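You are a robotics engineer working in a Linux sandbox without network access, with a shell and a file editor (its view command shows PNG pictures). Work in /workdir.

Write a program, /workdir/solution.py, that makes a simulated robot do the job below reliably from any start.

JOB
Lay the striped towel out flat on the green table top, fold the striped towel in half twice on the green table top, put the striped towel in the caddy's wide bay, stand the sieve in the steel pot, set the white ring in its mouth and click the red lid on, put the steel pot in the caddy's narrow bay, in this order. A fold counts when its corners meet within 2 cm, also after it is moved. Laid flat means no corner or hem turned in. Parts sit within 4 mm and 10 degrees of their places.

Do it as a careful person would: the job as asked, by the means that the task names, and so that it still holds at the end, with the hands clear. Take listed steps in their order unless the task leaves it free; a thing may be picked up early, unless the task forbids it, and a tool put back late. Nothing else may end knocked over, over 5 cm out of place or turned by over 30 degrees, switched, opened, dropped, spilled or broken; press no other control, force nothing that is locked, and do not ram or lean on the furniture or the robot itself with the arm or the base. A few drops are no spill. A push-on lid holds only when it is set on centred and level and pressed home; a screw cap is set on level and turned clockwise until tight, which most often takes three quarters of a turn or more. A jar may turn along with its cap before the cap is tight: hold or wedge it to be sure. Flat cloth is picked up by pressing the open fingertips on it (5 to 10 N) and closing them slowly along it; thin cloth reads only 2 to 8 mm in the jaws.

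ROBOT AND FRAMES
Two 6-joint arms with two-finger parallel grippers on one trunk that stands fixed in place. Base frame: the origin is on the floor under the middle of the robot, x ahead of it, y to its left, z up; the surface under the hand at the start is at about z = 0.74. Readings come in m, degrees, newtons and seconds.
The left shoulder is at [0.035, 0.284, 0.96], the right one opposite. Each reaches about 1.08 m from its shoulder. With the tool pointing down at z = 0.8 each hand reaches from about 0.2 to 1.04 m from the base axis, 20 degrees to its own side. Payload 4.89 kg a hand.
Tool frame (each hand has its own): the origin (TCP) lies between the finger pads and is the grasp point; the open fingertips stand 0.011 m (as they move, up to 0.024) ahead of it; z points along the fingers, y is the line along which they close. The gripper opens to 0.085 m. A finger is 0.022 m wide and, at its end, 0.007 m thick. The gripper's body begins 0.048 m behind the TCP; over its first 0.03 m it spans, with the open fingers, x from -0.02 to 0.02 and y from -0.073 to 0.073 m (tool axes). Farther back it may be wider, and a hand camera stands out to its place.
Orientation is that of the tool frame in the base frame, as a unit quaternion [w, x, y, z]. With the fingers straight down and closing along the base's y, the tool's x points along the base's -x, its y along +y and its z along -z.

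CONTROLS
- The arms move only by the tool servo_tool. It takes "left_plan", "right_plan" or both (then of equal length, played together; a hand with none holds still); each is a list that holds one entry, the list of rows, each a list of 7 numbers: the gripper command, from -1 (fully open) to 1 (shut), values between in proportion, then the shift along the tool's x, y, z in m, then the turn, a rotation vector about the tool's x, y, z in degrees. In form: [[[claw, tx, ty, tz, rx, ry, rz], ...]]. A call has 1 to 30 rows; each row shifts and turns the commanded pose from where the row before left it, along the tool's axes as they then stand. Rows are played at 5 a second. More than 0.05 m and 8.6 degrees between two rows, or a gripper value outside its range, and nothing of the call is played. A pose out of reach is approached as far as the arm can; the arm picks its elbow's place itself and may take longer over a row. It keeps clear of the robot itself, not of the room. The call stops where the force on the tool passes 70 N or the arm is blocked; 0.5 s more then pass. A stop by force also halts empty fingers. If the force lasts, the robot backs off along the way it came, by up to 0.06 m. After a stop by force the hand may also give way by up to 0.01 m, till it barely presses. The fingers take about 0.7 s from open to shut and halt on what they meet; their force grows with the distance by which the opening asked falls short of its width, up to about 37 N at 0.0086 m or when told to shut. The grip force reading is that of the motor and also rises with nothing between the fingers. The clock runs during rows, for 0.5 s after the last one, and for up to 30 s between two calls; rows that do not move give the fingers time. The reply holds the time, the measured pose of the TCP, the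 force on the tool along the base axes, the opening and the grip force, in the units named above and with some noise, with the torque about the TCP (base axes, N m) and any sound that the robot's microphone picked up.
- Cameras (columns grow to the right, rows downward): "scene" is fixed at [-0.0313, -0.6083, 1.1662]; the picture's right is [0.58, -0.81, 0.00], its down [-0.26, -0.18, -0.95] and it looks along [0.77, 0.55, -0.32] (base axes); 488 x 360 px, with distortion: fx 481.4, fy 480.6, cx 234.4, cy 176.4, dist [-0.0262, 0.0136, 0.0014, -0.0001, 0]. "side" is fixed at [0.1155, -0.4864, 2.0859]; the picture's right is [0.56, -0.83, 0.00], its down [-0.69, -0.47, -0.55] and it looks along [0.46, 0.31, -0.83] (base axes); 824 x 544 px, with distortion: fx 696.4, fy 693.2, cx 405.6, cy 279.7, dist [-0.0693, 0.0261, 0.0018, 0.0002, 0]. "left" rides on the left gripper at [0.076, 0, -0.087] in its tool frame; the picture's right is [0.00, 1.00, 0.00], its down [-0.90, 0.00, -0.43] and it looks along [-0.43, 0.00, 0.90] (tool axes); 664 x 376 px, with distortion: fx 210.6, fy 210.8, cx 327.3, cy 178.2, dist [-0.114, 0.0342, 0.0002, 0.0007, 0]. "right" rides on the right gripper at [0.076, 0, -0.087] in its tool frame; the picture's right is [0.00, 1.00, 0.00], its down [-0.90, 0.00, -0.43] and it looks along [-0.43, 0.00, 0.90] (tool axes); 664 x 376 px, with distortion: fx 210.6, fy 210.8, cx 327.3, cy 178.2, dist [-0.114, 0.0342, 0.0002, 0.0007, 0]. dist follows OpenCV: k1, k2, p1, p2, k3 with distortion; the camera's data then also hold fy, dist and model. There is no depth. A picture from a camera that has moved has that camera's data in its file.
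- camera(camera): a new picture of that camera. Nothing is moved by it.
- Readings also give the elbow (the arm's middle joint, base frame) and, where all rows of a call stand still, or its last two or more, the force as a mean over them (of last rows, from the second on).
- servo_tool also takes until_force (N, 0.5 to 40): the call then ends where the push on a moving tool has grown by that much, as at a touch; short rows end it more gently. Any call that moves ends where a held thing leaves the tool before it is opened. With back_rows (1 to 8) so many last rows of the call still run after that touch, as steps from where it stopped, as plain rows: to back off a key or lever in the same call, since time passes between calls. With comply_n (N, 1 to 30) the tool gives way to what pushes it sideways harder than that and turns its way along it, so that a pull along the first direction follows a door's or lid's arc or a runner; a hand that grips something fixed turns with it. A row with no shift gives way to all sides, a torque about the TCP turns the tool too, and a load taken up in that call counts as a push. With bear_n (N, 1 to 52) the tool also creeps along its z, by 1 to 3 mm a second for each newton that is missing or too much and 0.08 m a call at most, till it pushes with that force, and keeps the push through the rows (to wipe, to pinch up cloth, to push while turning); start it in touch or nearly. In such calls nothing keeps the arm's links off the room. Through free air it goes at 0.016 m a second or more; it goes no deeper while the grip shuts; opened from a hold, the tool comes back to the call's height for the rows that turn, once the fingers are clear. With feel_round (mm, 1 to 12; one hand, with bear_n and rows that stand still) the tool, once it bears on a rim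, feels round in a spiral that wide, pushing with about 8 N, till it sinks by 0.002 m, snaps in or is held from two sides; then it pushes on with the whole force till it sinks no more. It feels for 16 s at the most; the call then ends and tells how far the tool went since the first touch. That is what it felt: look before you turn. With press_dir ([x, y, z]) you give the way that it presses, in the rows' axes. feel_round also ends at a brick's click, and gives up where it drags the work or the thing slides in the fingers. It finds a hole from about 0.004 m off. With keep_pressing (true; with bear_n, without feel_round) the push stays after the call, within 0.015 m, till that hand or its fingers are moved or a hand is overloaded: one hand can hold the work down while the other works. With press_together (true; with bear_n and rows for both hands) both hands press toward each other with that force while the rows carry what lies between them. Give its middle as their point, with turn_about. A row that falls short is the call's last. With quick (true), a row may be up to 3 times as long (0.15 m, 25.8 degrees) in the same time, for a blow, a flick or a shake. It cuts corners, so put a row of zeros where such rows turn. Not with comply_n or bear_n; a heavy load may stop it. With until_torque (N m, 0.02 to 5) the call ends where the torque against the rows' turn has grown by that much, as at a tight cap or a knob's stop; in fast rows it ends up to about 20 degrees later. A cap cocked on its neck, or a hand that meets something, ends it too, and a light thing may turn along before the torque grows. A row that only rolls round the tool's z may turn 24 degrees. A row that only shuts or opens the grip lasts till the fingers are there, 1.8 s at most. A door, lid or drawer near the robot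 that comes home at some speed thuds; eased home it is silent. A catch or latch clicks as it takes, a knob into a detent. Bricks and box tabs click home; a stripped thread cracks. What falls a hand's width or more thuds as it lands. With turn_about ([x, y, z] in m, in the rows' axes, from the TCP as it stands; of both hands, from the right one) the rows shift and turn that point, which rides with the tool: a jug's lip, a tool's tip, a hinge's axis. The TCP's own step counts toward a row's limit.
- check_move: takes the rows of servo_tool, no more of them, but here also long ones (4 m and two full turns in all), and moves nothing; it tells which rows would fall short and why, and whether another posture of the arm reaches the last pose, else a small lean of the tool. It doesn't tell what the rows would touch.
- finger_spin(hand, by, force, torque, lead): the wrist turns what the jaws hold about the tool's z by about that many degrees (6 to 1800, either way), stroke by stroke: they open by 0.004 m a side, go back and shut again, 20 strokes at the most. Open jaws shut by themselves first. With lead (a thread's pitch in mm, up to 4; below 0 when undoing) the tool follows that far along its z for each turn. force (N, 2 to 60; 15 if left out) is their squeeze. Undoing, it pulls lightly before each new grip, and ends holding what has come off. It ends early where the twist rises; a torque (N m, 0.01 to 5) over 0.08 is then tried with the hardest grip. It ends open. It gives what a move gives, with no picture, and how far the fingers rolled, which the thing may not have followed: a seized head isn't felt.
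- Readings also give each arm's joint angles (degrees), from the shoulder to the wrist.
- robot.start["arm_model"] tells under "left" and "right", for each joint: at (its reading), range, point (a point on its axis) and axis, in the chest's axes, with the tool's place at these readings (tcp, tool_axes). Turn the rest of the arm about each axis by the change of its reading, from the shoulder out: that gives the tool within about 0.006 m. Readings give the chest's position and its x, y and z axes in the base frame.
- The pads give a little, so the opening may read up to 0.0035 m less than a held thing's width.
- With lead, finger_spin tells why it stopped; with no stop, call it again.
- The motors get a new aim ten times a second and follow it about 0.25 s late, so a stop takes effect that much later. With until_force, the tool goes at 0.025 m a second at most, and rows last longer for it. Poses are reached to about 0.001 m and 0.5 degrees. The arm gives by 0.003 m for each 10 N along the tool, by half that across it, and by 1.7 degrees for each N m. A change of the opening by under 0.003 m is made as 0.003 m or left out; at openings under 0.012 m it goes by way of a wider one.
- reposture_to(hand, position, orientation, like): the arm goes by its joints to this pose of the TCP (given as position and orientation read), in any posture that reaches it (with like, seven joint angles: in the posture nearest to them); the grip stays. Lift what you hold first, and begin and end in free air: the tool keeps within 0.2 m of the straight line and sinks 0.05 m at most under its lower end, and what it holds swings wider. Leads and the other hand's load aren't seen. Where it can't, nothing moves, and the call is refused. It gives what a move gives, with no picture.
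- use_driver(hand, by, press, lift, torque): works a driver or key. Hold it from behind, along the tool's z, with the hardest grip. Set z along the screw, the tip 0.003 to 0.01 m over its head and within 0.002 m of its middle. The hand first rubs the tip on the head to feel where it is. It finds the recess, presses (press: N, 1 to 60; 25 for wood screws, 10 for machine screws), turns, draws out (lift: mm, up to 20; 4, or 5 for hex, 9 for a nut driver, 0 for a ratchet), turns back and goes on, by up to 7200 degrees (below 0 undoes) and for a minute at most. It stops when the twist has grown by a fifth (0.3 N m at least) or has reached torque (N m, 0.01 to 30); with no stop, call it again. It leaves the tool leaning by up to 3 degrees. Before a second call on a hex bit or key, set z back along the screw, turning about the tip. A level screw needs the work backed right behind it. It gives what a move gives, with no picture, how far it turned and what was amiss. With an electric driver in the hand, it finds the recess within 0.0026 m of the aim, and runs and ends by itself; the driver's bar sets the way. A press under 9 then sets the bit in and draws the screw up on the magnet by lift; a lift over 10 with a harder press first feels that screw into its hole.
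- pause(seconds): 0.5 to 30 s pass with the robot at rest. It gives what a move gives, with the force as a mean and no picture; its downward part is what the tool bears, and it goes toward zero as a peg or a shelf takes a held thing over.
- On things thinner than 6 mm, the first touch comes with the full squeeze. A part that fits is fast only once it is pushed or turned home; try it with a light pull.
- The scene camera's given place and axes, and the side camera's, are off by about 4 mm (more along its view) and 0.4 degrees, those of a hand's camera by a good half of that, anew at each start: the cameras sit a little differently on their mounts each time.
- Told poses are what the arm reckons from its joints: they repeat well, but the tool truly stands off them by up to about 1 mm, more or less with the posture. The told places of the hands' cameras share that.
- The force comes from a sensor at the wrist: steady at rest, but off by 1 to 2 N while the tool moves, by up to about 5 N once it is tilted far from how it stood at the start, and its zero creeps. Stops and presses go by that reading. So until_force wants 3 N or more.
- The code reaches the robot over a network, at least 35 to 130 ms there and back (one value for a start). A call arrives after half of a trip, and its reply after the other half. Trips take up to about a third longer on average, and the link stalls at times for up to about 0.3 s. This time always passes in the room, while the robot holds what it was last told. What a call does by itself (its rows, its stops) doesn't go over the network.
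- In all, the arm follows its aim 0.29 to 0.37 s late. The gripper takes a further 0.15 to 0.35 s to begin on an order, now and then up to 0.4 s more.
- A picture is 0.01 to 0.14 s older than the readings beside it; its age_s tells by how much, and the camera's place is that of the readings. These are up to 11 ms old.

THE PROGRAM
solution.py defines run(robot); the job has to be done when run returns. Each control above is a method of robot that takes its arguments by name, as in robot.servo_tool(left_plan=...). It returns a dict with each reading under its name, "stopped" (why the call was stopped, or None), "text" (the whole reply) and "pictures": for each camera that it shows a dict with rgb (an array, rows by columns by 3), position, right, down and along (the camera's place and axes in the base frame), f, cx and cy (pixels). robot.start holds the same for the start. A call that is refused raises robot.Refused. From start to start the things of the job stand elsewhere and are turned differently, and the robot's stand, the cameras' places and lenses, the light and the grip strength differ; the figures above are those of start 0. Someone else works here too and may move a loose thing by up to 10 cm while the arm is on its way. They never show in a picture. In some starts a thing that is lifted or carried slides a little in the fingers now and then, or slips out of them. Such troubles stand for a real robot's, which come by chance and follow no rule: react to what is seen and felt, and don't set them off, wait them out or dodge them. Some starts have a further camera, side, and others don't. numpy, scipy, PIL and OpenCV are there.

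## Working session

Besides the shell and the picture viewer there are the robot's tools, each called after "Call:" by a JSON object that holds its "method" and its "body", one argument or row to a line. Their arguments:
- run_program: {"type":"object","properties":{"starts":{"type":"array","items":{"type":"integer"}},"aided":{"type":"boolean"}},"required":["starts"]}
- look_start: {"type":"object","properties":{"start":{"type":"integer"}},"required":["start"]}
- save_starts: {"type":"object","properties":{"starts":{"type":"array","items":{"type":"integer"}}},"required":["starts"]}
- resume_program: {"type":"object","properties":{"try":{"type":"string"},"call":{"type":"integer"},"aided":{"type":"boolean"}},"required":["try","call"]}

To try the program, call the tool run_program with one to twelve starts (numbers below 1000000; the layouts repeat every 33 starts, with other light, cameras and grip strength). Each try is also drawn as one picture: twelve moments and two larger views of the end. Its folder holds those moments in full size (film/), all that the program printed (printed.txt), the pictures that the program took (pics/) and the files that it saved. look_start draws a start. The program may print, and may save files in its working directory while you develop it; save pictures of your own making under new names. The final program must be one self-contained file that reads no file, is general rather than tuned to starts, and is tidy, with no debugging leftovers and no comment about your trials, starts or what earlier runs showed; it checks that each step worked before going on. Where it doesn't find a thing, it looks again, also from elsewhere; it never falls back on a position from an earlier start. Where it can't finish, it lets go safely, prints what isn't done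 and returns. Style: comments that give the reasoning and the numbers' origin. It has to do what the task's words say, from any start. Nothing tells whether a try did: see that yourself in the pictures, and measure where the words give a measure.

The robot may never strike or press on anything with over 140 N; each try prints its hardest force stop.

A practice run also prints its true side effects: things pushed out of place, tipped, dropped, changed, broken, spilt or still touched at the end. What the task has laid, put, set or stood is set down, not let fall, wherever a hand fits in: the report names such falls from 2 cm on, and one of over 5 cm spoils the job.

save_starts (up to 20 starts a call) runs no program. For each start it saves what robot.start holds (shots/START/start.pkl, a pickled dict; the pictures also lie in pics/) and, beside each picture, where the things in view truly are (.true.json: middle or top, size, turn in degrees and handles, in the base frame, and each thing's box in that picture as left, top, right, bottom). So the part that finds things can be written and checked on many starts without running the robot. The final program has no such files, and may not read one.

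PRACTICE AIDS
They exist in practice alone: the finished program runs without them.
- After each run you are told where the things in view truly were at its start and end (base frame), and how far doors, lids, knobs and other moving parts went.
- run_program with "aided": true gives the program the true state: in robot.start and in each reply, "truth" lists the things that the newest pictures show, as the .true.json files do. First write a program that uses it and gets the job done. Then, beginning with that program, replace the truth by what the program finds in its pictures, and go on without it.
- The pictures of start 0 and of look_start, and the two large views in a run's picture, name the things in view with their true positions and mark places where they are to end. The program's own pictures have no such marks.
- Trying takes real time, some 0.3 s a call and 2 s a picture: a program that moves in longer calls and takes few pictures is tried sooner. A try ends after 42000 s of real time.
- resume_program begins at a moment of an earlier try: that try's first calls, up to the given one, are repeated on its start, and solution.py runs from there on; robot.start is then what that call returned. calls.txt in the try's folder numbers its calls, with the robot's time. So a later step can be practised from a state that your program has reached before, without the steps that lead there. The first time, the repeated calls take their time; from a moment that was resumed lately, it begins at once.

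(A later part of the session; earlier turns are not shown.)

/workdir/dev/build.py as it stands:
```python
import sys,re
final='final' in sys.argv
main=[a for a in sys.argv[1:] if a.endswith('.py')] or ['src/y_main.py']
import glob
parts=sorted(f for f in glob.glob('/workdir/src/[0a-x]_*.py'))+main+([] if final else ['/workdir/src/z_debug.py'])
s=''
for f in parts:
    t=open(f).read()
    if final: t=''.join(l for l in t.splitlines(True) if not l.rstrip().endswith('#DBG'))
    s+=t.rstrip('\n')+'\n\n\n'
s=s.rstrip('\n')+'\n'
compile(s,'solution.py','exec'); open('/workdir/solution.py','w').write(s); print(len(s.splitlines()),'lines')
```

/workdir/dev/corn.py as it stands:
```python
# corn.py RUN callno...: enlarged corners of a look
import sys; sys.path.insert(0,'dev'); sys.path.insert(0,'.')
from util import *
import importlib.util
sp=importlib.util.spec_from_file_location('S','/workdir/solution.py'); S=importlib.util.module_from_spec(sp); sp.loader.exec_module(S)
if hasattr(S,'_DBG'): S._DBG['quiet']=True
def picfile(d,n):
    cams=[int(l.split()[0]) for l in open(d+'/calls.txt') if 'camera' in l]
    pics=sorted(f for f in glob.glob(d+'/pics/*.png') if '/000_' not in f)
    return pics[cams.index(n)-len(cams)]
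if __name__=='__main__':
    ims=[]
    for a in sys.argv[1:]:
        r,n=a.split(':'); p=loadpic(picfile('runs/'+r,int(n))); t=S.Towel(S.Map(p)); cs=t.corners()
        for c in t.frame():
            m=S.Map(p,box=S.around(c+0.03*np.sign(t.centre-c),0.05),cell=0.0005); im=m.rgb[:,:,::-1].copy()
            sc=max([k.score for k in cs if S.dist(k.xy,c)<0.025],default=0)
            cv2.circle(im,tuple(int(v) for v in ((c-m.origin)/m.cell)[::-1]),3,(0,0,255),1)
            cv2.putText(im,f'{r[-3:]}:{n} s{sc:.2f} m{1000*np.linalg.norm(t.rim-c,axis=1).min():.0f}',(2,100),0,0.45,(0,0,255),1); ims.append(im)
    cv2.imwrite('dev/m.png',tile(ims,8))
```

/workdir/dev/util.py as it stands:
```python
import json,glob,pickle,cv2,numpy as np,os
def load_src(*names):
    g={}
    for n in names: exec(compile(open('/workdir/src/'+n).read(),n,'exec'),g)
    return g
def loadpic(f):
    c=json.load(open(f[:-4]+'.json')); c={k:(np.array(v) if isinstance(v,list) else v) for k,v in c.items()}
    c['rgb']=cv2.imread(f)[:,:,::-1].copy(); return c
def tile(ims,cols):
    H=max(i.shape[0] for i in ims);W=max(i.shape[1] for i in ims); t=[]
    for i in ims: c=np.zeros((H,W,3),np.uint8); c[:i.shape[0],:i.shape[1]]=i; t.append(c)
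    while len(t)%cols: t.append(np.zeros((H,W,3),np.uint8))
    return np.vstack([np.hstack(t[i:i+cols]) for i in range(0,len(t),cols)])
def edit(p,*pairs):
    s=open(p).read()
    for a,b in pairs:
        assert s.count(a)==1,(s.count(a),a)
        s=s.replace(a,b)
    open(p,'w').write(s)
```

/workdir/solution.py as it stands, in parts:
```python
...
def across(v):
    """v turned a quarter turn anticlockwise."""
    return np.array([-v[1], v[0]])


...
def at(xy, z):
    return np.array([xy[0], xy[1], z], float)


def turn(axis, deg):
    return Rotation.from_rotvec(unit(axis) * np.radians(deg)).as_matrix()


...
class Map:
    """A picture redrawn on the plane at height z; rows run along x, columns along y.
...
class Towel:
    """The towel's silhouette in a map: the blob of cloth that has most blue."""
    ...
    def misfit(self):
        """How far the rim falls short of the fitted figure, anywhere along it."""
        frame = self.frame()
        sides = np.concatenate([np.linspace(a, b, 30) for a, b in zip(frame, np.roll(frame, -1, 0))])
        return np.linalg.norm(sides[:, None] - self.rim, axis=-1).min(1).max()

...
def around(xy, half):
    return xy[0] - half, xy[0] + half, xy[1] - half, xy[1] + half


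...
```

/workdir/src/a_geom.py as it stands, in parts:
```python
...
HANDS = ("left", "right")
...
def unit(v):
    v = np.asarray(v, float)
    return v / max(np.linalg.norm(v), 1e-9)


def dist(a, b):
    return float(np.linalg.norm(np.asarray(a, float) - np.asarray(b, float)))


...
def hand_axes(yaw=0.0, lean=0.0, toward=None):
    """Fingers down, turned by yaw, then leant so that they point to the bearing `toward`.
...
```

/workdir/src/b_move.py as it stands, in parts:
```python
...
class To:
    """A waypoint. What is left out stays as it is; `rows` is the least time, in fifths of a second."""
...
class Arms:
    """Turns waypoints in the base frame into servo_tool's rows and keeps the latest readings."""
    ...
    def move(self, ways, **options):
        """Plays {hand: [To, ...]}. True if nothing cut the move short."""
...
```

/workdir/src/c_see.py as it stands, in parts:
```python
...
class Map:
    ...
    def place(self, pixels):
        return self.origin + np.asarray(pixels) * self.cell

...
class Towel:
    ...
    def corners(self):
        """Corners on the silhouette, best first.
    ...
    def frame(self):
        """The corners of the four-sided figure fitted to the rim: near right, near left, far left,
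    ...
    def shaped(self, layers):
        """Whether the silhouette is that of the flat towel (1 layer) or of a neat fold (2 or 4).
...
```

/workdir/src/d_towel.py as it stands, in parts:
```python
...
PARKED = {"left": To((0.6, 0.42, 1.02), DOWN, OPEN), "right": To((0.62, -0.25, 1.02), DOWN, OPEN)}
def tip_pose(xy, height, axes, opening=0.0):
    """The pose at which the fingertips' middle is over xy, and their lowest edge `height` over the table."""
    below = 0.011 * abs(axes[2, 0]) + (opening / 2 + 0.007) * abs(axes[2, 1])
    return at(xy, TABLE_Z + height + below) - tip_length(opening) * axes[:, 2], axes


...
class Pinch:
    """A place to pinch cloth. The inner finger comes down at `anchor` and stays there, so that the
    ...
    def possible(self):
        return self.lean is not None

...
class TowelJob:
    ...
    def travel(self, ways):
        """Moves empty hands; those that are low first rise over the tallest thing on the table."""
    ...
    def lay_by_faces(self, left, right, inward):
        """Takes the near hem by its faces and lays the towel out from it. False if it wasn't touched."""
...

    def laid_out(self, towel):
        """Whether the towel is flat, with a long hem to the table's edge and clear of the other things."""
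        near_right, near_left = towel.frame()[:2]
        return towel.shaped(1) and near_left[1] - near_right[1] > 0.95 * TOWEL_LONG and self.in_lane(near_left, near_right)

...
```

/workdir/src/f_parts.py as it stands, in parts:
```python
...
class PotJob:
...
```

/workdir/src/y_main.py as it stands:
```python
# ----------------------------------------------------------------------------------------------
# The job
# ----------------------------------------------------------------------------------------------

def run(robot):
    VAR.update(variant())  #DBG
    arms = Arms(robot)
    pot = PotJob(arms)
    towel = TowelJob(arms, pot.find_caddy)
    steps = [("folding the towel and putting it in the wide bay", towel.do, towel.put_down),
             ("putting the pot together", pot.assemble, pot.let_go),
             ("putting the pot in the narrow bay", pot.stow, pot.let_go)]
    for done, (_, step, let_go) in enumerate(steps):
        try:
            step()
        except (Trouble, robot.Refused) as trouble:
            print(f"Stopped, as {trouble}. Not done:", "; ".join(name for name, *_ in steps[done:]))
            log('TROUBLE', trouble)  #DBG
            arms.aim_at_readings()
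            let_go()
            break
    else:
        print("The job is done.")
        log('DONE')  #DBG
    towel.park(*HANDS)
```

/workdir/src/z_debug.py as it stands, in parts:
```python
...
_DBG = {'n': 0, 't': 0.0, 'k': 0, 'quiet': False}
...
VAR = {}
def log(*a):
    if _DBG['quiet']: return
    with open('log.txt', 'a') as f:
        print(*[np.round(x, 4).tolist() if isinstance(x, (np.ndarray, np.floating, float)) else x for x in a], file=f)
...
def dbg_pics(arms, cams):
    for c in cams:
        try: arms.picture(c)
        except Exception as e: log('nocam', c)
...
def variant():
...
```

View /workdir/dev/m.png

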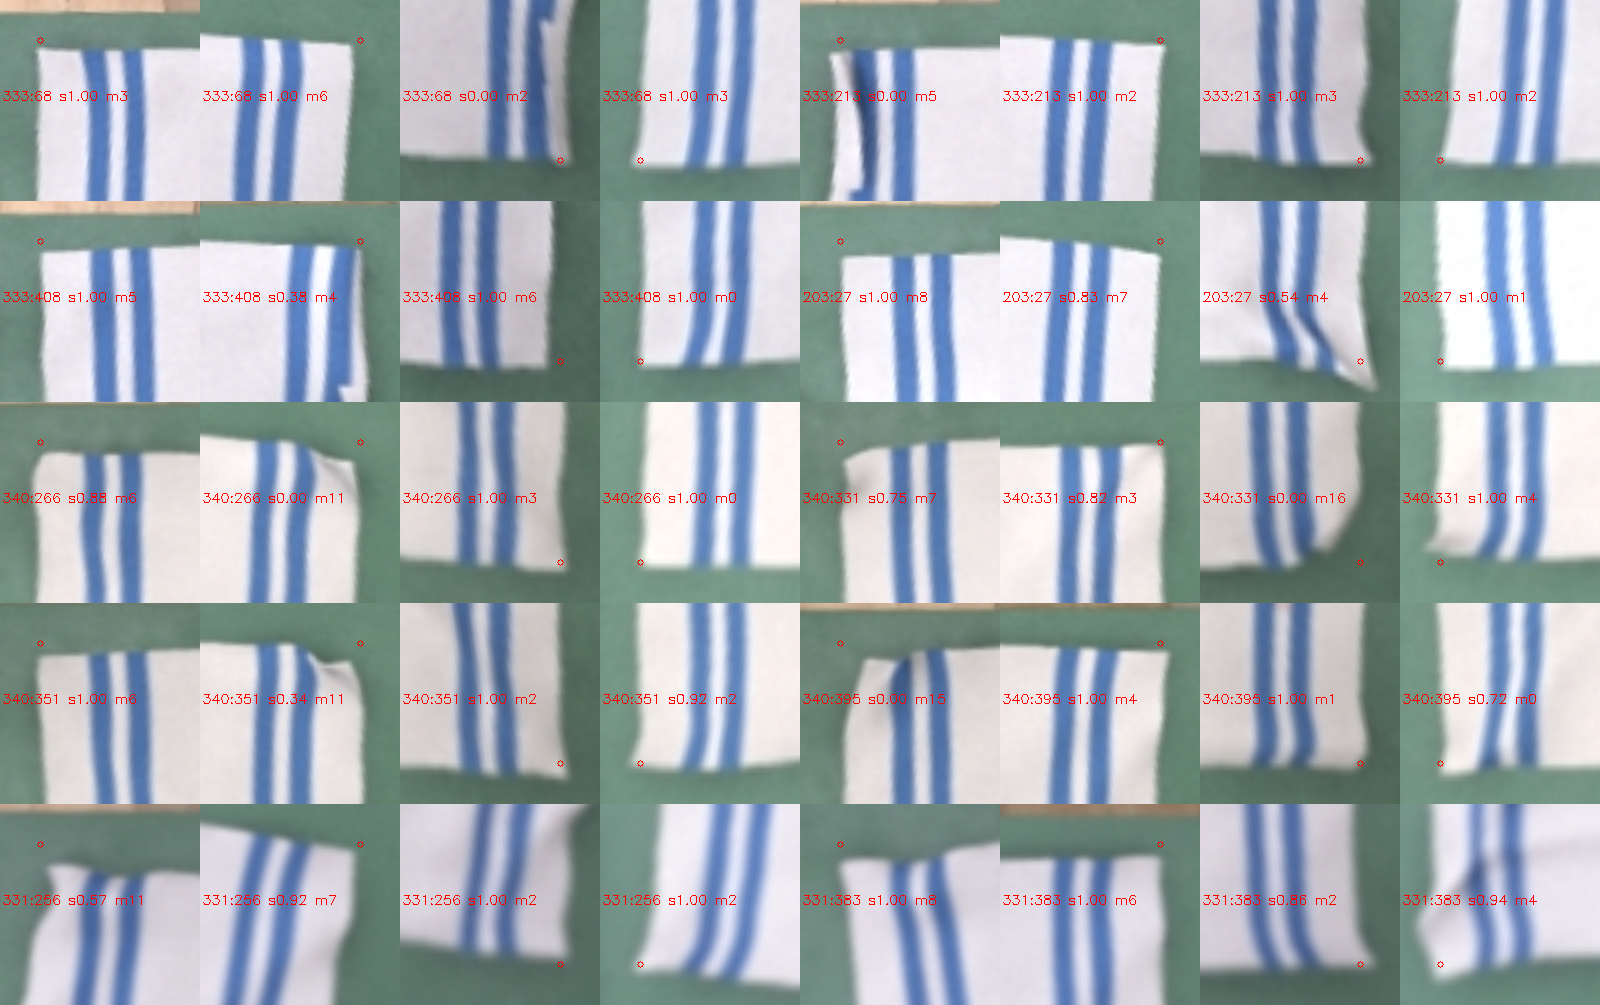

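```bash
cd /workdir; python3 - <<'E'
import sys; sys.path.insert(0,'dev')
from util import *
edit('src/d_towel.py',
("""    def laid_out(self, towel):
""","""    def iron(self, place, outward):
        \"\"\"Presses the shut fingertips on the cloth 7 cm in from a place on the hem and opens them toward
        it. The inner finger holds the towel while the outer one pushes a pleat or flap out ahead of it.\"\"\"
        arms, hand = self.arms, "left" if place[1] > self.middle[1] else "right"
        sweep = Pinch(hand, place - 0.07 * outward, outward, 0.07)

        def station(opening, height, rows, asked=None):
            pose = tip_pose(sweep.anchor + sweep.outward * opening / 2, height, hand_axes(sweep.yaw, sweep.lean), opening)
            return To(*pose, opening if asked is None else asked, rows)

        ways = {h: [PARKED[h]] for h in HANDS if h != hand}
        if sweep.possible() and self.travel({hand: [station(0, 0.06, 1), To()], **ways}):
            arms.move({hand: [station(0, 0.02, 2), station(0, 0.005, 2)]})
            # The gripper follows about a row later than the arm, so it is sent off a row earlier.
            arms.move({hand: [station(0, -0.001, 1), To(rows=2), To(opening=0.01)] +
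                       [station(w, -0.001, 1, min(w + 0.01, 0.07)) for w in np.linspace(0.01, 0.07, 7)] + [To(rows=2)]}, bear_n=VAR.get('iron', 7))
            arms.move({hand: [station(0.07, 0.015, 1), station(0.07, 0.06, 1)]})

    def laid_out(self, towel):
"""))
E
cat dev/r1.py; grep -h "^survey" runs/037_start333/log.txt runs/037_start340/log.txt; sed -n 65,69p runs/037_start333/calls.txt
```

```text
def run(robot):
    arms = Arms(robot)
    pot = PotJob(arms)
    towel = TowelJob(arms, pot.find_caddy)
    towel.front = 0.655 if arms.aim['left'][0][0] > 0.9 else 0.603
    towel.right, towel.left = -0.125, 0.47
    t = towel.look(np.array([towel.front + 0.135, 0.19]), 0.98, 4)
    corner = t.frame()[3]
    log('frame', t.frame())
    for yaw, far, high in ((0, 0.2, 0.08), (0, 0.16, 0.065), (-40, 0.2, 0.08), (-40, 0.16, 0.065)):
        axes = hand_axes(yaw, 45)
        towel.travel({"left": [To(at(corner - far * heading(yaw), TABLE_Z + high) - axes @ EYE, axes, OPEN), To()]})
        arms.picture('left')
survey 0.601 -0.07 0.524 [0.771, 0.195]
survey 0.607 -0.118 0.466 [0.777, 0.147]
65 136.6 s servo_tool
66 139.5 s servo_tool
67 142.0 s servo_tool
68 142.1 s camera
69 143.2 s servo_tool
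```

```bash
cd /workdir; cat > dev/r2.py <<'E'
def run(robot):
    arms = Arms(robot)
    pot = PotJob(arms)
    job = TowelJob(arms, pot.find_caddy)
    job.front, job.right, job.left = 0.601, -0.07, 0.524
    job.middle = np.array([0.771, 0.195])
    def look():
        t = job.look(job.middle); cs = t.corners()
        sc = [max([k.score for k in cs if dist(k.xy, c) < 0.025], default=0) for c in t.frame()]
        log('SCORES', _DBG['n'], np.array(sc), t.shaped(1)); return t, sc
    t, sc = look()
    i = int(np.argmin(sc))
    for back, diag in ((0, 1), (0.02, 0), (0.06, 0)):
        f = t.frame(); c = f[i]; lo = unit(f[i ^ 1] - c); sh = unit(f[3 - i] - c)
        job.iron(c + back * sh, -unit(lo + diag * sh))
        t, sc = look()
    for _ in range(2):
        nr, nl, fl, fr = t.frame()
        job.lay_by_faces(nl, nr, unit(fl + fr - nl - nr))
        t, sc = look()
E
python3 dev/build.py dev/r2.py
```

```text
1917 lines
```

Call:
{"method": "resume_program", "body": {
  "try": "037_start333",
  "call": 67,
  "aided": true
}}

```text
start 333: the program ran to its end; ended at 252 s after 66 calls; force stops 0; side effects: none; picture: runs/041_start333/film.png
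truly, at the start (base frame, m): striped towel middle [0.922, 0.25, 0.762], its own corners [[0.818, 0.205, 0.743], [0.882, 0.26, 0.741], [1.029, 0.329, 0.741], [0.976, 0.196, 0.754]], 18% lying open; green table top top [0.875, 0.2, 0.74], turned -90.0 degrees; caddy's wide bay top [0.905, -0.163, 0.745], turned -90.0 degrees; steel pot middle [0.665, -0.089, 0.768], turned -34.0 degrees; brass sieve middle [0.704, -0.196, 0.764], turned 93.0 degrees; splash ring middle [0.638, -0.174, 0.747], turned -165.0 degrees; washer lid middle [0.699, -0.269, 0.75], turned -118.0 degrees; caddy's narrow bay top [0.905, -0.29, 0.745], turned -90.0 degrees; wooden caddy middle [0.905, -0.2, 0.756], turned -90.0 degrees; folded yellow t-shirt middle [0.808, 0.598, 0.77], turned -89.0 degrees
truly, at the end (base frame, m): striped towel middle [0.772, 0.205, 0.741], its own corners [[0.623, 0.004, 0.741], [0.898, -0.007, 0.751], [0.914, 0.382, 0.755], [0.65, 0.421, 0.741]], 98% lying open; green table top top [0.875, 0.2, 0.74], turned -90.0 degrees; caddy's wide bay top [0.905, -0.163, 0.745], turned -90.0 degrees; steel pot middle [0.665, -0.089, 0.768], turned -34.0 degrees; brass sieve middle [0.704, -0.196, 0.764], turned 93.0 degrees; splash ring middle [0.638, -0.174, 0.747], turned -165.0 degrees; washer lid middle [0.699, -0.269, 0.75], turned -118.0 degrees; caddy's narrow bay top [0.905, -0.29, 0.745], turned -90.0 degrees; wooden caddy middle [0.905, -0.2, 0.756], turned -90.0 degrees
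```

```bash
cd /workdir; grep "SCORES\|TRUE\|bear_n" runs/041_start333/log.txt | cut -c1-220; tail -3 runs/041_start333/calls.txt; ls runs/041_start333/pics | grep png | tr '\n' ' '
```

```text
   TRUE [[0.624, 0.001, 0.743], [0.899, -0.006, 0.75], [0.908, 0.383, 0.755], [0.643, 0.417, 0.741]] open 0.99 top 0.755 d01,23,03,12,02,13 [275, 268, 416, 389, 476, 495]
SCORES 2 [1.0, 1.0, 0.0, 1.0] True
[5] t=150.6 +3.9 13 rows {'bear_n': 7} | l [0.8824, 0.3721, 0.7571] e=[-1.4, 0.5, 1.9] F=[-1.7, -1.6, 7.5] w=0.0716
   TRUE [[0.639, 0.026, 0.743], [0.913, 0.012, 0.75], [0.931, 0.405, 0.755], [0.665, 0.439, 0.741]] open 0.98 top 0.755 d01,23,03,12,02,13 [274, 269, 414, 393, 479, 494]
   TRUE [[0.639, 0.026, 0.743], [0.913, 0.012, 0.75], [0.931, 0.405, 0.755], [0.665, 0.439, 0.741]] open 0.98 top 0.755 d01,23,03,12,02,13 [274, 269, 414, 393, 479, 494]
SCORES 10 [1.0, 1.0, 0.0, 1.0] True
[13] t=162.3 +3.7 13 rows {'bear_n': 7} | l [0.9128, 0.3804, 0.7572] e=[1.2, -0.2, 2.0] F=[-0.9, -2.0, 7.3] w=0.072
   TRUE [[0.646, 0.033, 0.743], [0.921, 0.023, 0.75], [0.931, 0.421, 0.756], [0.667, 0.446, 0.741]] open 0.98 top 0.756 d01,23,03,12,02,13 [275, 266, 414, 398, 482, 493]
   TRUE [[0.646, 0.033, 0.743], [0.921, 0.023, 0.75], [0.931, 0.421, 0.756], [0.667, 0.446, 0.741]] open 0.98 top 0.756 d01,23,03,12,02,13 [275, 266, 414, 398, 482, 493]
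SCORES 18 [1.0, 1.0, 0.0, 1.0] True
[21] t=175.9 +4.5 13 rows {'bear_n': 7} | l [0.8721, 0.3984, 0.7568] e=[-0.3, -0.3, 1.6] F=[-0.5, -2.2, 7.6] w=0.0716
   TRUE [[0.656, 0.059, 0.743], [0.931, 0.053, 0.75], [0.931, 0.446, 0.757], [0.669, 0.472, 0.741]] open 0.98 top 0.757 d01,23,03,12,02,13 [275, 264, 413, 393, 475, 494]
   TRUE [[0.656, 0.059, 0.743], [0.931, 0.053, 0.75], [0.931, 0.446, 0.757], [0.669, 0.472, 0.741]] open 0.98 top 0.757 d01,23,03,12,02,13 [275, 264, 413, 393, 475, 494]
SCORES 26 [1.0, 1.0, 0.0, 1.0] True
   TRUE [[0.656, 0.059, 0.743], [0.931, 0.053, 0.75], [0.931, 0.446, 0.757], [0.669, 0.472, 0.741]] open 0.98 top 0.757 d01,23,03,12,02,13 [275, 264, 413, 393, 475, 494]
   TRUE [[0.656, 0.059, 0.743], [0.931, 0.053, 0.75], [0.931, 0.446, 0.757], [0.669, 0.472, 0.741]] open 0.98 top 0.757 d01,23,03,12,02,13 [275, 264, 413, 393, 475, 494]
[31] t=188.3 +2.1 7 rows {'bear_n': 5} | l [0.6298, 0.4502, 0.7656] e=[0.3, 0.9, 2.2] F=[0.7, -0.7, 4.8] w=0.0 | r [0.632, 0.0825, 0.7654] e=[1.5, 0.2, 2.0] F=[0.7, -1.0, 4.9] w=0.0
   TRUE [[0.586, 0.062, 0.742], [0.862, 0.06, 0.75], [0.854, 0.453, 0.757], [0.593, 0.472, 0.748]] open 0.98 top 0.757 d01,23,03,12,02,13 [276, 262, 410, 393, 474, 492]
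   TRUE [[0.586, 0.062, 0.742], [0.862, 0.06, 0.75], [0.854, 0.453, 0.757], [0.594, 0.472, 0.748]] open 0.98 top 0.757 d01,23,03,12,02,13 [276, 261, 410, 393, 474, 491]
   TRUE [[0.586, 0.063, 0.74], [0.86, 0.062, 0.75], [0.848, 0.454, 0.758], [0.581, 0.468, 0.749]] open 0.96 top 0.758 d01,23,03,12,02,13 [274, 268, 405, 392, 471, 493]
   TRUE [[0.586, 0.063, 0.74], [0.86, 0.062, 0.75], [0.848, 0.454, 0.758], [0.581, 0.468, 0.749]] open 0.96 top 0.758 d01,23,03,12,02,13 [274, 268, 405, 392, 471, 493]
   TRUE [[0.903, -0.009, 0.742], [0.625, -0.012, 0.741], [0.632, 0.376, 0.741], [0.902, 0.401, 0.747]] open 0.99 top 0.755 d01,23,03,12,02,13 [278, 271, 410, 388, 471, 497]
SCORES 46 [1.0, 0.3529, 1.0, 1.0] True
   TRUE [[0.903, -0.009, 0.742], [0.625, -0.012, 0.741], [0.632, 0.376, 0.741], [0.902, 0.401, 0.747]] open 0.99 top 0.755 d01,23,03,12,02,13 [278, 271, 410, 388, 471, 497]
   TRUE [[0.903, -0.009, 0.742], [0.625, -0.012, 0.741], [0.632, 0.376, 0.741], [0.902, 0.401, 0.747]] open 0.99 top 0.755 d01,23,03,12,02,13 [278, 271, 410, 388, 471, 497]
[51] t=222.2 +2.1 7 rows {'bear_n': 5} | l [0.6287, 0.3651, 0.7659] e=[-0.8, -1.7, 2.5] F=[1.0, 0.2, 5.4] w=0.0 | r [0.6308, 0.009, 0.7655] e=[-0.2, -1.7, 2.1] F=[1.6, 0.3, 3.9] w=0.0
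   TRUE [[0.866, -0.011, 0.743], [0.589, -0.014, 0.741], [0.59, 0.373, 0.745], [0.858, 0.405, 0.747]] open 0.98 top 0.754 d01,23,03,12,02,13 [277, 270, 416, 387, 473, 498]
   TRUE [[0.866, -0.011, 0.743], [0.589, -0.014, 0.741], [0.59, 0.373, 0.745], [0.858, 0.405, 0.747]] open 0.98 top 0.754 d01,23,03,12,02,13 [277, 270, 416, 387, 473, 498]
   TRUE [[0.866, -0.008, 0.743], [0.588, -0.01, 0.74], [0.585, 0.37, 0.747], [0.85, 0.407, 0.747]] open 0.97 top 0.754 d01,23,03,12,02,13 [278, 268, 415, 380, 471, 493]
   TRUE [[0.866, -0.008, 0.743], [0.588, -0.01, 0.74], [0.585, 0.37, 0.747], [0.85, 0.407, 0.747]] open 0.97 top 0.754 d01,23,03,12,02,13 [278, 268, 415, 380, 471, 493]
   TRUE [[0.623, 0.004, 0.741], [0.898, -0.007, 0.751], [0.914, 0.382, 0.755], [0.65, 0.421, 0.741]] open 0.98 top 0.755 d01,23,03,12,02,13 [275, 267, 418, 389, 477, 495]
SCORES 66 [1.0, 1.0, 0.0, 1.0] False
131 250.5 s servo_tool
132 250.6 s camera
133 251.7 s servo_tool
088_left.png 095_left.png 097_left.png 104_left.png 107_left.png 114_left.png 116_left.png 118_left.png 119_right.png 126_left.png 127_right.png 129_left.png 130_right.png 138_left.png 141_left.png 142_right.png 149_left.png 150_right.png 152_left.png 153_right.png 160_left.png 
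```

```bash
cd /workdir; cp dev/final_038.py /tmp/keep.py; python3 - <<'E'
import sys; sys.path.insert(0,'dev'); sys.path.insert(0,'.')
from util import *
import solution as S
S._DBG['quiet']=True
ims=[]
for n in ('088','097','107','116'):
    p=loadpic(f'runs/041_start333/pics/{n}_left.png'); t=S.Towel(S.Map(p)); c=t.frame()[2]
    m=S.Map(p,box=(c[0]-0.16,c[0]+0.03,c[1]-0.12,c[1]+0.03),cell=0.0005); ims.append(m.rgb[:,:,::-1].copy())
cv2.imwrite('dev/m.png',tile(ims,4))
E
```

```text
(no output)
```

View /workdir/dev/m.png

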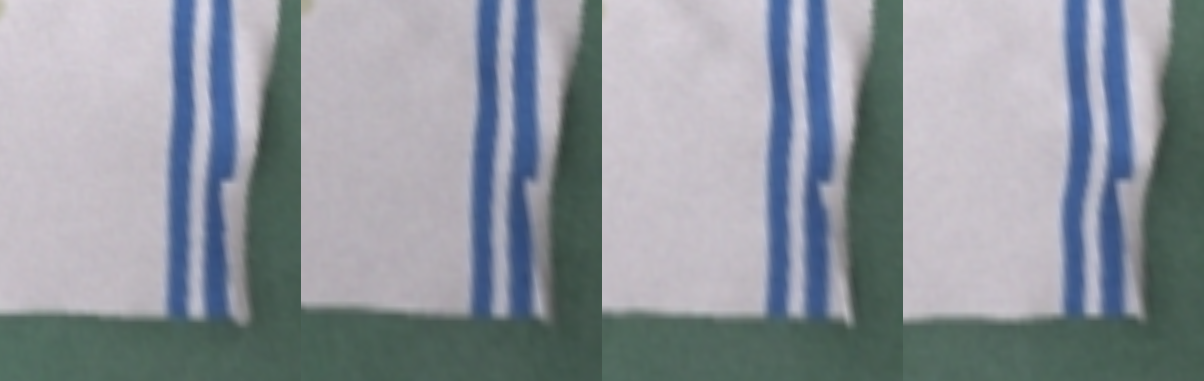

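```bash
cd /workdir; python3 - <<'E'
import sys; sys.path.insert(0,'dev')
from util import *
s=open('src/d_towel.py').read()
a=s.index('    def iron('); b=s.index('    def laid_out(')
s=s[:a]+'''    def iron(self, place, outward):
        """Presses the shut fingertips on the cloth 3 cm in from a place on the hem and opens them. Their
        drags cancel, so the towel stays, and the outer one lays over what has curled up there."""
        arms, hand = self.arms, "left" if place[1] > self.middle[1] else "right"
        centre = place - 0.032 * outward
        sweep = Pinch(hand, centre, outward, 0.0)

        def station(opening, height, rows, asked=None):
            return To(*tip_pose(centre, height, hand_axes(sweep.yaw, sweep.lean), opening), opening if asked is None else asked, rows)

        ways = {h: [PARKED[h]] for h in HANDS if h != hand}
        if sweep.possible() and self.travel({hand: [station(0, 0.06, 1), To()], **ways}):
            arms.move({hand: [station(0, 0.02, 2), station(0, 0.005, 2)]})
            # The gripper follows about a row later than the arm, so it is sent off a row earlier.
            arms.move({hand: [station(0, -0.001, 1), To(rows=2), To(opening=0.01)] +
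                       [station(w, -0.001, 1, min(w + 0.01, 0.08)) for w in np.linspace(0.01, 0.08, 8)] + [To(rows=3)]}, bear_n=VAR.get('iron', 7))
            dbg_pics(arms, [hand])  #DBG
            arms.move({hand: [station(0.08, 0.015, 1), station(0.08, 0.06, 1)]})

'''+s[b:]
open('src/d_towel.py','w').write(s)
edit('dev/r2.py',("((0, 1), (0.02, 0), (0.06, 0))","((0.07, 0), (0.042, 0), (0.014, 0))"),("range(2)","range(0)"))
E
python3 dev/build.py dev/r2.py
```

```text
1918 lines
```

Call:
{"method": "resume_program", "body": {
  "try": "037_start333",
  "call": 67,
  "aided": true
}}

```text
start 333: the program ran to its end; ended at 192 s after 27 calls; force stops 0; side effects: none; picture: runs/042_start333/film.png
truly, at the start (base frame, m): striped towel middle [0.922, 0.25, 0.762], its own corners [[0.818, 0.205, 0.743], [0.882, 0.26, 0.741], [1.029, 0.329, 0.741], [0.976, 0.196, 0.754]], 18% lying open; green table top top [0.875, 0.2, 0.74], turned -90.0 degrees; caddy's wide bay top [0.905, -0.163, 0.745], turned -90.0 degrees; steel pot middle [0.665, -0.089, 0.768], turned -34.0 degrees; brass sieve middle [0.704, -0.196, 0.764], turned 93.0 degrees; splash ring middle [0.638, -0.174, 0.747], turned -165.0 degrees; washer lid middle [0.699, -0.269, 0.75], turned -118.0 degrees; caddy's narrow bay top [0.905, -0.29, 0.745], turned -90.0 degrees; wooden caddy middle [0.905, -0.2, 0.756], turned -90.0 degrees; folded yellow t-shirt middle [0.808, 0.598, 0.77], turned -89.0 degrees
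truly, at the end (base frame, m): striped towel middle [0.785, 0.258, 0.742], its own corners [[0.653, 0.047, 0.743], [0.927, 0.054, 0.75], [0.909, 0.46, 0.756], [0.649, 0.46, 0.741]], 98% lying open; green table top top [0.875, 0.2, 0.74], turned -90.0 degrees; caddy's wide bay top [0.905, -0.163, 0.745], turned -90.0 degrees; steel pot middle [0.665, -0.089, 0.768], turned -34.0 degrees; brass sieve middle [0.704, -0.196, 0.764], turned 93.0 degrees; splash ring middle [0.638, -0.174, 0.747], turned -165.0 degrees; washer lid middle [0.699, -0.269, 0.75], turned -118.0 degrees; caddy's narrow bay top [0.905, -0.29, 0.745], turned -90.0 degrees; wooden caddy middle [0.905, -0.2, 0.756], turned -90.0 degrees
```

```bash
cd /workdir; cat > dev/ir.py <<'E'
import sys; sys.path.insert(0,'dev'); sys.path.insert(0,'.')
from util import *
import solution as S
S._DBG['quiet']=True
ims=[]; c=None
for f in sorted(glob.glob(f'runs/{sys.argv[1]}/pics/*_left.png')):
    p=loadpic(f)
    if p['position'][2]>1.0:
        t=S.Towel(S.Map(p))
        if not t.found: continue
        c=t.frame()[int(sys.argv[2])]
    if c is None: continue
    c2=c+0.05*np.sign(t.centre-c)
    m=S.Map(p,box=S.around(c2,0.09),cell=0.0008,jaws_open=False); ims.append(m.rgb[:,:,::-1].copy())
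cv2.imwrite('dev/m.png',tile(ims,7))
E
grep "SCORES\|TRUE\|bear_n" runs/042_start333/log.txt | uniq | cut -c1-220; python3 dev/ir.py 042_start333 2
```

```text
   TRUE [[0.624, 0.001, 0.743], [0.899, -0.006, 0.75], [0.908, 0.383, 0.755], [0.643, 0.417, 0.741]] open 0.99 top 0.755 d01,23,03,12,02,13 [275, 268, 416, 389, 476, 495]
SCORES 2 [1.0, 1.0, 0.0, 1.0] True
[5] t=161.7 +14.9 15 rows {'bear_n': 7} | l [0.8385, 0.371, 0.754] e=[-1.3, 0.6, 2.1] F=[-1.6, 0.2, 8.1] w=0.0817
   TRUE [[0.639, 0.025, 0.743], [0.913, 0.025, 0.75], [0.904, 0.418, 0.763], [0.643, 0.439, 0.741]] open 0.98 top 0.763 d01,23,03,12,02,13 [274, 263, 414, 393, 474, 494]
   TRUE [[0.639, 0.025, 0.743], [0.913, 0.025, 0.75], [0.908, 0.419, 0.757], [0.643, 0.439, 0.741]] open 0.98 top 0.757 d01,23,03,12,02,13 [274, 266, 414, 394, 477, 494]
SCORES 9 [1.0, 1.0, 0.0, 1.0] True
[12] t=173.9 +4.7 15 rows {'bear_n': 7} | l [0.8707, 0.4024, 0.7536] e=[0.6, 0.3, 1.7] F=[-1.0, -0.9, 8.7] w=0.0819
   TRUE [[0.651, 0.043, 0.743], [0.925, 0.051, 0.75], [0.902, 0.464, 0.753], [0.644, 0.453, 0.741]] open 0.97 top 0.757 d01,23,03,12,02,13 [274, 259, 410, 414, 490, 491]
   TRUE [[0.651, 0.043, 0.743], [0.926, 0.052, 0.75], [0.907, 0.448, 0.761], [0.644, 0.454, 0.741]] open 0.97 top 0.761 d01,23,03,12,02,13 [275, 264, 411, 397, 479, 491]
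SCORES 18 [1.0, 1.0, 0.0, 1.0] True
[21] t=187.5 +4.7 15 rows {'bear_n': 7} | l [0.8983, 0.4222, 0.754] e=[0.6, -1.3, 2.1] F=[-2.1, -1.1, 8.2] w=0.0813
   TRUE [[0.653, 0.047, 0.743], [0.927, 0.054, 0.75], [0.905, 0.472, 0.74], [0.649, 0.461, 0.741]] open 0.98 top 0.758 d01,23,03,12,02,13 [274, 256, 414, 419, 494, 493]
   TRUE [[0.653, 0.047, 0.743], [0.927, 0.054, 0.75], [0.909, 0.46, 0.756], [0.649, 0.46, 0.741]] open 0.98 top 0.756 d01,23,03,12,02,13 [274, 260, 413, 406, 486, 492]
SCORES 27 [1.0, 1.0, 1.0, 1.0] True
```

View /workdir/dev/m.png

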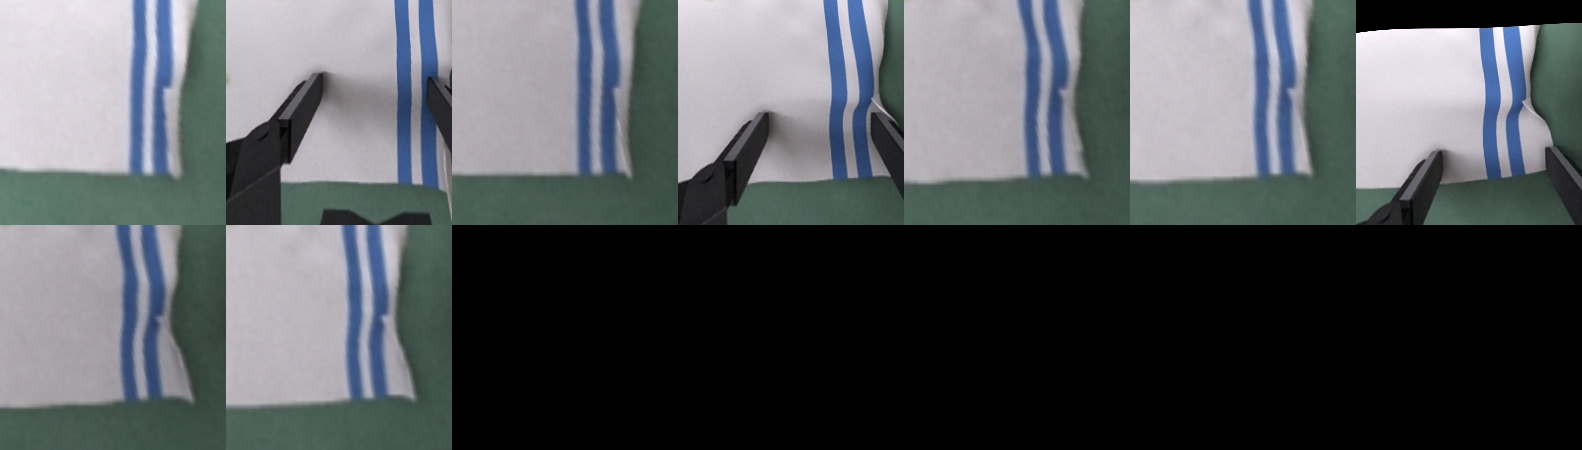

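```bash
cd /workdir; cat > dev/flat2.py <<'E'
import sys; sys.path.insert(0,'dev')
from corn import *
from flatstat import rows
out=[]
for r in rows:
    try: p=loadpic(picfile('runs/'+r[0],r[1]))
    except Exception as e: continue
    t=S.Towel(S.Map(p))
    if not t.found: continue
    cs=t.corners(); sc=[round(float(max([k.score for k in cs if S.dist(k.xy,c)<0.025],default=0)),2) for c in t.frame()]
    out.append(r+(sc,))
pickle.dump(out,open('dev/flat2.pkl','wb'))
acc=[o for o in out if o[8].startswith('FLAT')]
print(sorted(min(o[9]) for o in acc))
for o in out:
    if (o[8].startswith('FLAT') and min(o[9])<0.7) or (o[3]>=10): print(o[0][:3],o[0][9:],o[1],o[2],o[3],o[4],o[6],o[7],o[8],o[9])
E
python3 dev/flat2.py
```

```text
[0.0, 0.0, 0.0, 0.0, 0.31, 0.35, 0.38, 0.46, 0.46, 0.49, 0.5, 0.54, 0.55, 0.59, 0.62, 0.69, 0.69, 0.72, 0.74, 0.75, 0.76, 0.76, 0.76, 0.78, 0.78, 0.78, 0.8, 0.8, 0.81, 0.81, 0.81, 0.82, 0.83, 0.83, 0.83, 0.83, 0.86, 0.88, 0.88, 0.88, 0.92, 0.92, 0.92, 0.94, 0.94, 0.94, 0.94, 0.94, 0.94, 0.94, 0.94, 0.94, 0.94, 0.94, 0.94, 0.94, 1.0, 1.0, 1.0, 1.0, 1.0, 1.0, 1.0, 1.0, 1.0, 1.0, 1.0, 1.0, 1.0, 1.0, 1.0, 1.0, 1.0, 1.0, 1.0, 1.0, 1.0, 1.0, 1.0, 1.0, 1.0, 1.0, 1.0, 1.0]
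025 200 186 [279, 280, 419, 419] 5.8 1.0 [6, 1, 3, 1] [273, 277, 407, 412] FLAT [0.69, 1.0, 0.59, 1.0]
025 200 338 [268, 278, 398, 416] 14.2 0.94 [10, 1, 13, 1] [270, 264, 409, 389] hem faces [0.66, 1.0, 0.88, 0.95]
025 203 27 [266, 283, 399, 421] 8.2 0.96 [1, 14, 14, 4] [271, 265, 415, 391] FLAT [1.0, 0.83, 0.54, 1.0]
025 208 38 [259, 277, 391, 409] 10.0 0.95 [5, 16, 4, 1] [269, 257, 412, 405] hem faces [1.0, 0.64, 0.61, 1.0]
025 212 199 [276, 276, 406, 416] 14.0 0.99 [3, 18, 3, 1] [260, 268, 417, 375] hem faces [1.0, 1.0, 0.51, 0.0]
025 215 196 [272, 277, 410, 416] 10.8 0.99 [7, 13, 1, 1] [258, 275, 411, 404] FLAT [1.0, 0.0, 1.0, 1.0]
025 215 262 [272, 279, 410, 416] 12.8 0.99 [8, 13, 1, 1] [262, 271, 403, 403] hem True  [1.0, 0.0, 1.0, 0.52]
025 215 270 [274, 276, 408, 417] 14.0 0.99 [8, 13, 1, 1] [261, 270, 410, 403] hang [0.6 [1.0, 0.0, 1.0, 1.0]
025 215 296 [274, 279, 400, 413] 10.0 0.97 [13, 1, 5, 17] [262, 266, 402, 413] FLAT [0.46, 1.0, 1.0, 1.0]
025 217 207 [274, 274, 400, 415] 12.0 0.98 [4, 6, 10, 1] [271, 273, 410, 397] hem faces [1.0, 0.88, 1.0, 1.0]
025 219 40 [267, 284, 391, 415] 13.2 0.95 [1, 20, 22, 2] [261, 249, 409, 396] hem faces [0.74, 1.0, 0.88, 1.0]
025 219 59 [276, 278, 408, 419] 5.5 1.0 [1, 1, 1, 1] [275, 273, 403, 418] FLAT [1.0, 0.94, 0.75, 0.62]
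025 219 173 [273, 278, 406, 417] 8.9 0.99 [1, 5, 13, 1] [264, 267, 413, 400] FLAT [1.0, 0.53, 0.31, 1.0]
026 232 183 [272, 281, 403, 417] 11.7 0.98 [1, 8, 22, 1] [270, 265, 408, 399] hem faces [0.59, 0.58, 0.0, 1.0]
026 232 204 [278, 279, 412, 413] 8.2 0.99 [10, 3, 1, 17] [272, 259, 397, 412] FLAT [1.0, 1.0, 0.55, 1.0]
026 245 34 [262, 285, 405, 407] 23.0 0.95 [1, 5, 8, 1] [274, 248, 413, 399] hem faces [1.0, 1.0, 0.86, 0.0]
026 250 104 [271, 278, 403, 414] 10.3 0.99 [10, 1, 1, 10] [273, 267, 406, 414] hem faces [0.57, 1.0, 1.0, 0.9]
026 258 128 [275, 278, 412, 414] 15.1 0.98 [1, 1, 5, 2] [264, 271, 411, 412] hem faces [0.5, 1.0, 1.0, 0.94]
026 259 31 [275, 280, 408, 416] 6.7 0.99 [7, 1, 10, 9] [275, 268, 410, 403] FLAT [0.94, 1.0, 0.5, 1.0]
026 260 39 [277, 278, 404, 419] 15.7 0.98 [1, 34, 15, 2] [246, 264, 416, 382] hem faces [1.0, 0.92, 0.92, 0.0]
027 16 151 [270, 278, 406, 416] 10.2 0.97 [1, 2, 3, 3] [276, 268, 416, 397] hem faces [1.0, 1.0, 0.86, 0.69]
027 277 142 [282, 282, 417, 421] 11.3 1.0 [6, 1, 1, 1] [271, 275, 411, 409] hem True  [1.0, 0.0, 0.88, 1.0]
027 277 150 [273, 278, 410, 425] 11.5 0.98 [10, 1, 1, 1] [267, 268, 402, 410] hang [0.6 [1.0, 0.0, 1.0, 1.0]
027 277 373 [277, 277, 409, 417] 12.4 0.96 [1, 15, 7, 18] [261, 257, 407, 404] hem True  [0.44, 1.0, 1.0, 0.81]
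027 282 62 [272, 276, 396, 414] 14.2 0.97 [6, 18, 1, 1] [263, 269, 400, 407] hem False [0.38, 1.0, 0.0, 1.0]
027 282 90 [276, 276, 403, 414] 6.3 0.99 [3, 7, 1, 1] [273, 275, 406, 414] FLAT [1.0, 1.0, 0.69, 1.0]
027 283 49 [278, 278, 412, 417] 6.4 0.98 [3, 1, 1, 1] [274, 268, 400, 413] FLAT [1.0, 1.0, 1.0, 0.0]
033 328 41 [275, 279, 410, 415] 16.5 0.99 [1, 1, 3, 16] [272, 260, 396, 402] hem True  [0.0, 1.0, 0.61, 1.0]
033 328 51 [273, 277, 414, 417] 15.3 0.99 [1, 1, 1, 17] [271, 255, 399, 398] hem False [0.0, 1.0, 0.32, 0.66]
033 328 62 [276, 279, 406, 418] 11.0 0.99 [9, 10, 7, 1] [265, 262, 394, 407] hem False [1.0, 0.39, 1.0, 0.31]
033 328 190 [272, 279, 404, 409] 10.0 0.96 [10, 12, 7, 1] [269, 265, 400, 402] hem faces [1.0, 0.77, 1.0, 0.71]
033 328 209 [275, 276, 410, 415] 8.3 0.99 [1, 4, 2, 14] [268, 269, 409, 403] FLAT [1.0, 1.0, 0.49, 1.0]
037 331 256 [278, 281, 410, 419] 10.9 0.98 [1, 8, 11, 5] [267, 269, 409, 406] hem faces [0.57, 0.92, 1.0, 1.0]
037 331 383 [267, 281, 401, 416] 10.1 0.95 [3, 17, 8, 7] [268, 262, 411, 398] hang [0.6 [1.0, 1.0, 0.86, 0.94]
037 333 68 [276, 282, 400, 423] 5.9 0.99 [3, 10, 15, 1] [275, 268, 416, 389] FLAT [1.0, 1.0, 0.0, 1.0]
037 333 150 [262, 281, 400, 404] 10.0 0.93 [1, 15, 22, 1] [269, 260, 392, 391] hem False [0.0, 1.0, 0.4, 0.92]
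037 333 159 [275, 278, 397, 428] 12.2 0.96 [1, 1, 1, 1] [277, 253, 418, 387] hem faces [1.0, 1.0, 1.0, 0.0]
037 333 191 [278, 281, 396, 427] 10.9 0.98 [1, 1, 1, 1] [275, 269, 418, 386] hem faces [1.0, 1.0, 1.0, 0.0]
037 333 213 [279, 281, 402, 419] 4.5 0.98 [15, 4, 19, 10] [269, 266, 411, 392] FLAT [0.0, 1.0, 1.0, 1.0]
037 333 357 [276, 281, 397, 421] 12.3 0.98 [9, 11, 18, 1] [270, 264, 406, 385] hem False [1.0, 0.34, 0.0, 1.0]
037 333 408 [278, 281, 402, 420] 6.0 0.97 [5, 1, 1, 4] [274, 273, 408, 383] FLAT [1.0, 0.38, 1.0, 1.0]
037 336 30 [268, 284, 404, 415] 10.0 0.98 [6, 16, 13, 1] [270, 255, 409, 411] hem True  [1.0, 0.0, 0.82, 0.92]
037 336 59 [274, 278, 412, 414] 8.2 1.0 [1, 1, 1, 8] [277, 271, 407, 411] FLAT [1.0, 0.35, 1.0, 1.0]
037 336 397 [272, 281, 407, 417] 6.8 1.0 [14, 4, 4, 1] [270, 275, 403, 417] FLAT [1.0, 1.0, 1.0, 0.46]
037 338 32 [267, 284, 392, 414] 11.8 0.96 [1, 16, 7, 1] [269, 256, 414, 404] hem faces [1.0, 1.0, 0.49, 1.0]
037 339 153 [278, 278, 413, 416] 8.6 1.0 [3, 8, 2, 2] [272, 276, 413, 411] FLAT [1.0, 0.69, 1.0, 1.0]
037 340 266 [271, 277, 410, 411] 11.3 1.0 [6, 21, 1, 7] [263, 272, 412, 400] hem True  [0.88, 0.0, 1.0, 1.0]
037 340 275 [270, 272, 409, 414] 11.3 0.99 [5, 20, 1, 1] [267, 257, 408, 402] hem False [0.92, 0.0, 1.0, 0.0]
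037 340 312 [257, 278, 388, 414] 19.5 0.94 [9, 20, 1, 18] [246, 255, 405, 398] hem True  [1.0, 0.0, 0.57, 0.92]
037 340 321 [262, 269, 398, 412] 16.4 0.94 [11, 19, 1, 14] [260, 260, 403, 400] hem False [0.94, 0.0, 0.42, 0.66]
037 340 331 [275, 276, 411, 411] 16.0 0.98 [1, 1, 18, 1] [271, 253, 413, 399] hem faces [0.75, 0.82, 0.0, 1.0]
037 340 351 [270, 278, 407, 413] 10.6 0.99 [6, 19, 1, 14] [267, 268, 411, 404] hang [0.6 [1.0, 0.34, 1.0, 0.92]
037 340 377 [271, 276, 398, 407] 12.2 0.97 [6, 1, 5, 1] [270, 273, 403, 405] hem True  [0.0, 1.0, 1.0, 1.0]
037 340 386 [269, 273, 400, 412] 14.4 0.98 [1, 1, 6, 1] [271, 272, 402, 405] hem True  [0.0, 1.0, 1.0, 0.57]
037 340 395 [272, 272, 405, 413] 14.6 0.98 [4, 1, 6, 1] [271, 272, 405, 406] hem True  [0.0, 1.0, 1.0, 0.72]
037 340 404 [272, 272, 406, 412] 12.8 0.99 [1, 1, 6, 1] [270, 272, 408, 406] hang [0.6 [0.0, 1.0, 0.88, 0.94]
```

```bash
cd /workdir; python3 - <<'E'
import sys; sys.path.insert(0,'dev')
from util import *
s=open('src/d_towel.py').read()
a=s.index('    def iron('); b=s.index('    def laid_out(')
s=s[:a]+'''    def iron(self, corner, outward):
        """Presses the shut fingertips on the cloth 7 cm in from a corner and opens them toward it. The
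        inner finger holds the towel while the outer one lays over what has curled up there."""
        arms, hand = self.arms, "left" if corner[1] > self.middle[1] else "right"
        sweep = Pinch(hand, corner - 0.068 * outward, outward, 0.07)
        if not sweep.possible():
            return
        # Pressing alike, the outer finger would take the towel along. Rolled so, it ends 1.5 mm higher.
        axes = turn(at(across(sweep.outward), 0), -1.2) @ hand_axes(sweep.yaw, sweep.lean)

        def station(opening, height, rows, asked):
            return To(*tip_pose(sweep.anchor + sweep.outward * opening / 2, height, axes, opening), asked, rows)

        if self.travel({hand: [station(0, 0.06, 1, 0), To()], **{h: [PARKED[h]] for h in HANDS if h != hand}}):
            arms.move({hand: [station(0, 0.02, 2, 0), station(0, 0.005, 2, 0)]})
            # The gripper follows about a row later than the arm, so it is sent off a row earlier.
            way = [station(w, -0.001, 1, min(w + 0.01, 0.07)) for w in np.linspace(0, 0.07, 8)]
            arms.move({hand: [station(0, -0.001, 1, 0), To(rows=2)] + way + [To(rows=2)]}, bear_n=7)
            dbg_pics(arms, [hand])  #DBG
            arms.move({hand: [station(0.07, 0.015, 1, 0.07), station(0.07, 0.06, 1, 0.07)]})

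'''+s[b:]
open('src/d_towel.py','w').write(s)
E
cat > dev/r2.py <<'E'
def run(robot):
    VAR.update(variant())
    arms = Arms(robot)
    pot = PotJob(arms)
    job = TowelJob(arms, pot.find_caddy)
    job.front, job.right, job.left, *m = VAR['s']
    job.middle = np.array(m)
    def look():
        t = job.look(job.middle); cs = t.corners()
        sc = [max([k.score for k in cs if dist(k.xy, c) < 0.025], default=0) for c in t.frame()]
        log('SCORES', _DBG['n'], np.array(sc), t.misfit()); return t, sc
    t, sc = look()
    i = int(np.argmin(sc))
    for _ in range(2):
        f = t.frame(); c = f[i]; lo = unit(f[i ^ 1] - c); sh = unit(f[3 - i] - c)
        job.iron(c, -unit(lo + sh))
        t, sc = look()
    nr, nl, fl, fr = t.frame()
    job.lay_by_faces(nl, nr, unit(fl + fr - nl - nr))
    t, sc = look()
E
python3 dev/build.py dev/r2.py; python3 - <<'E'
import sys; sys.path.insert(0,'/workdir')
import solution as S, numpy as np
o=np.array([1,0.]); a=S.turn(S.at(S.across(o),0),-1.2); print(a@[1,0,0])
E
grep -h "^survey" runs/033_start328/log.txt runs/037_start336/log.txt runs/027_start283/log.txt; sed -n 40,41p runs/033_start328/calls.txt; sed -n 58,59p runs/037_start336/calls.txt; sed -n 48,49p runs/027_start283/calls.txt
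```

```text
1920 lines
[0.9998 0.     0.0209]
survey 0.607 -0.122 0.47 [0.777, 0.143]
survey 0.607 -0.07 0.516 [0.777, 0.195]
survey 0.657 -0.12 0.474 [0.827, 0.145]
40 76.5 s servo_tool
41 76.5 s camera
58 122.0 s servo_tool
59 122.2 s camera
48 100.0 s servo_tool
49 100.0 s camera
```

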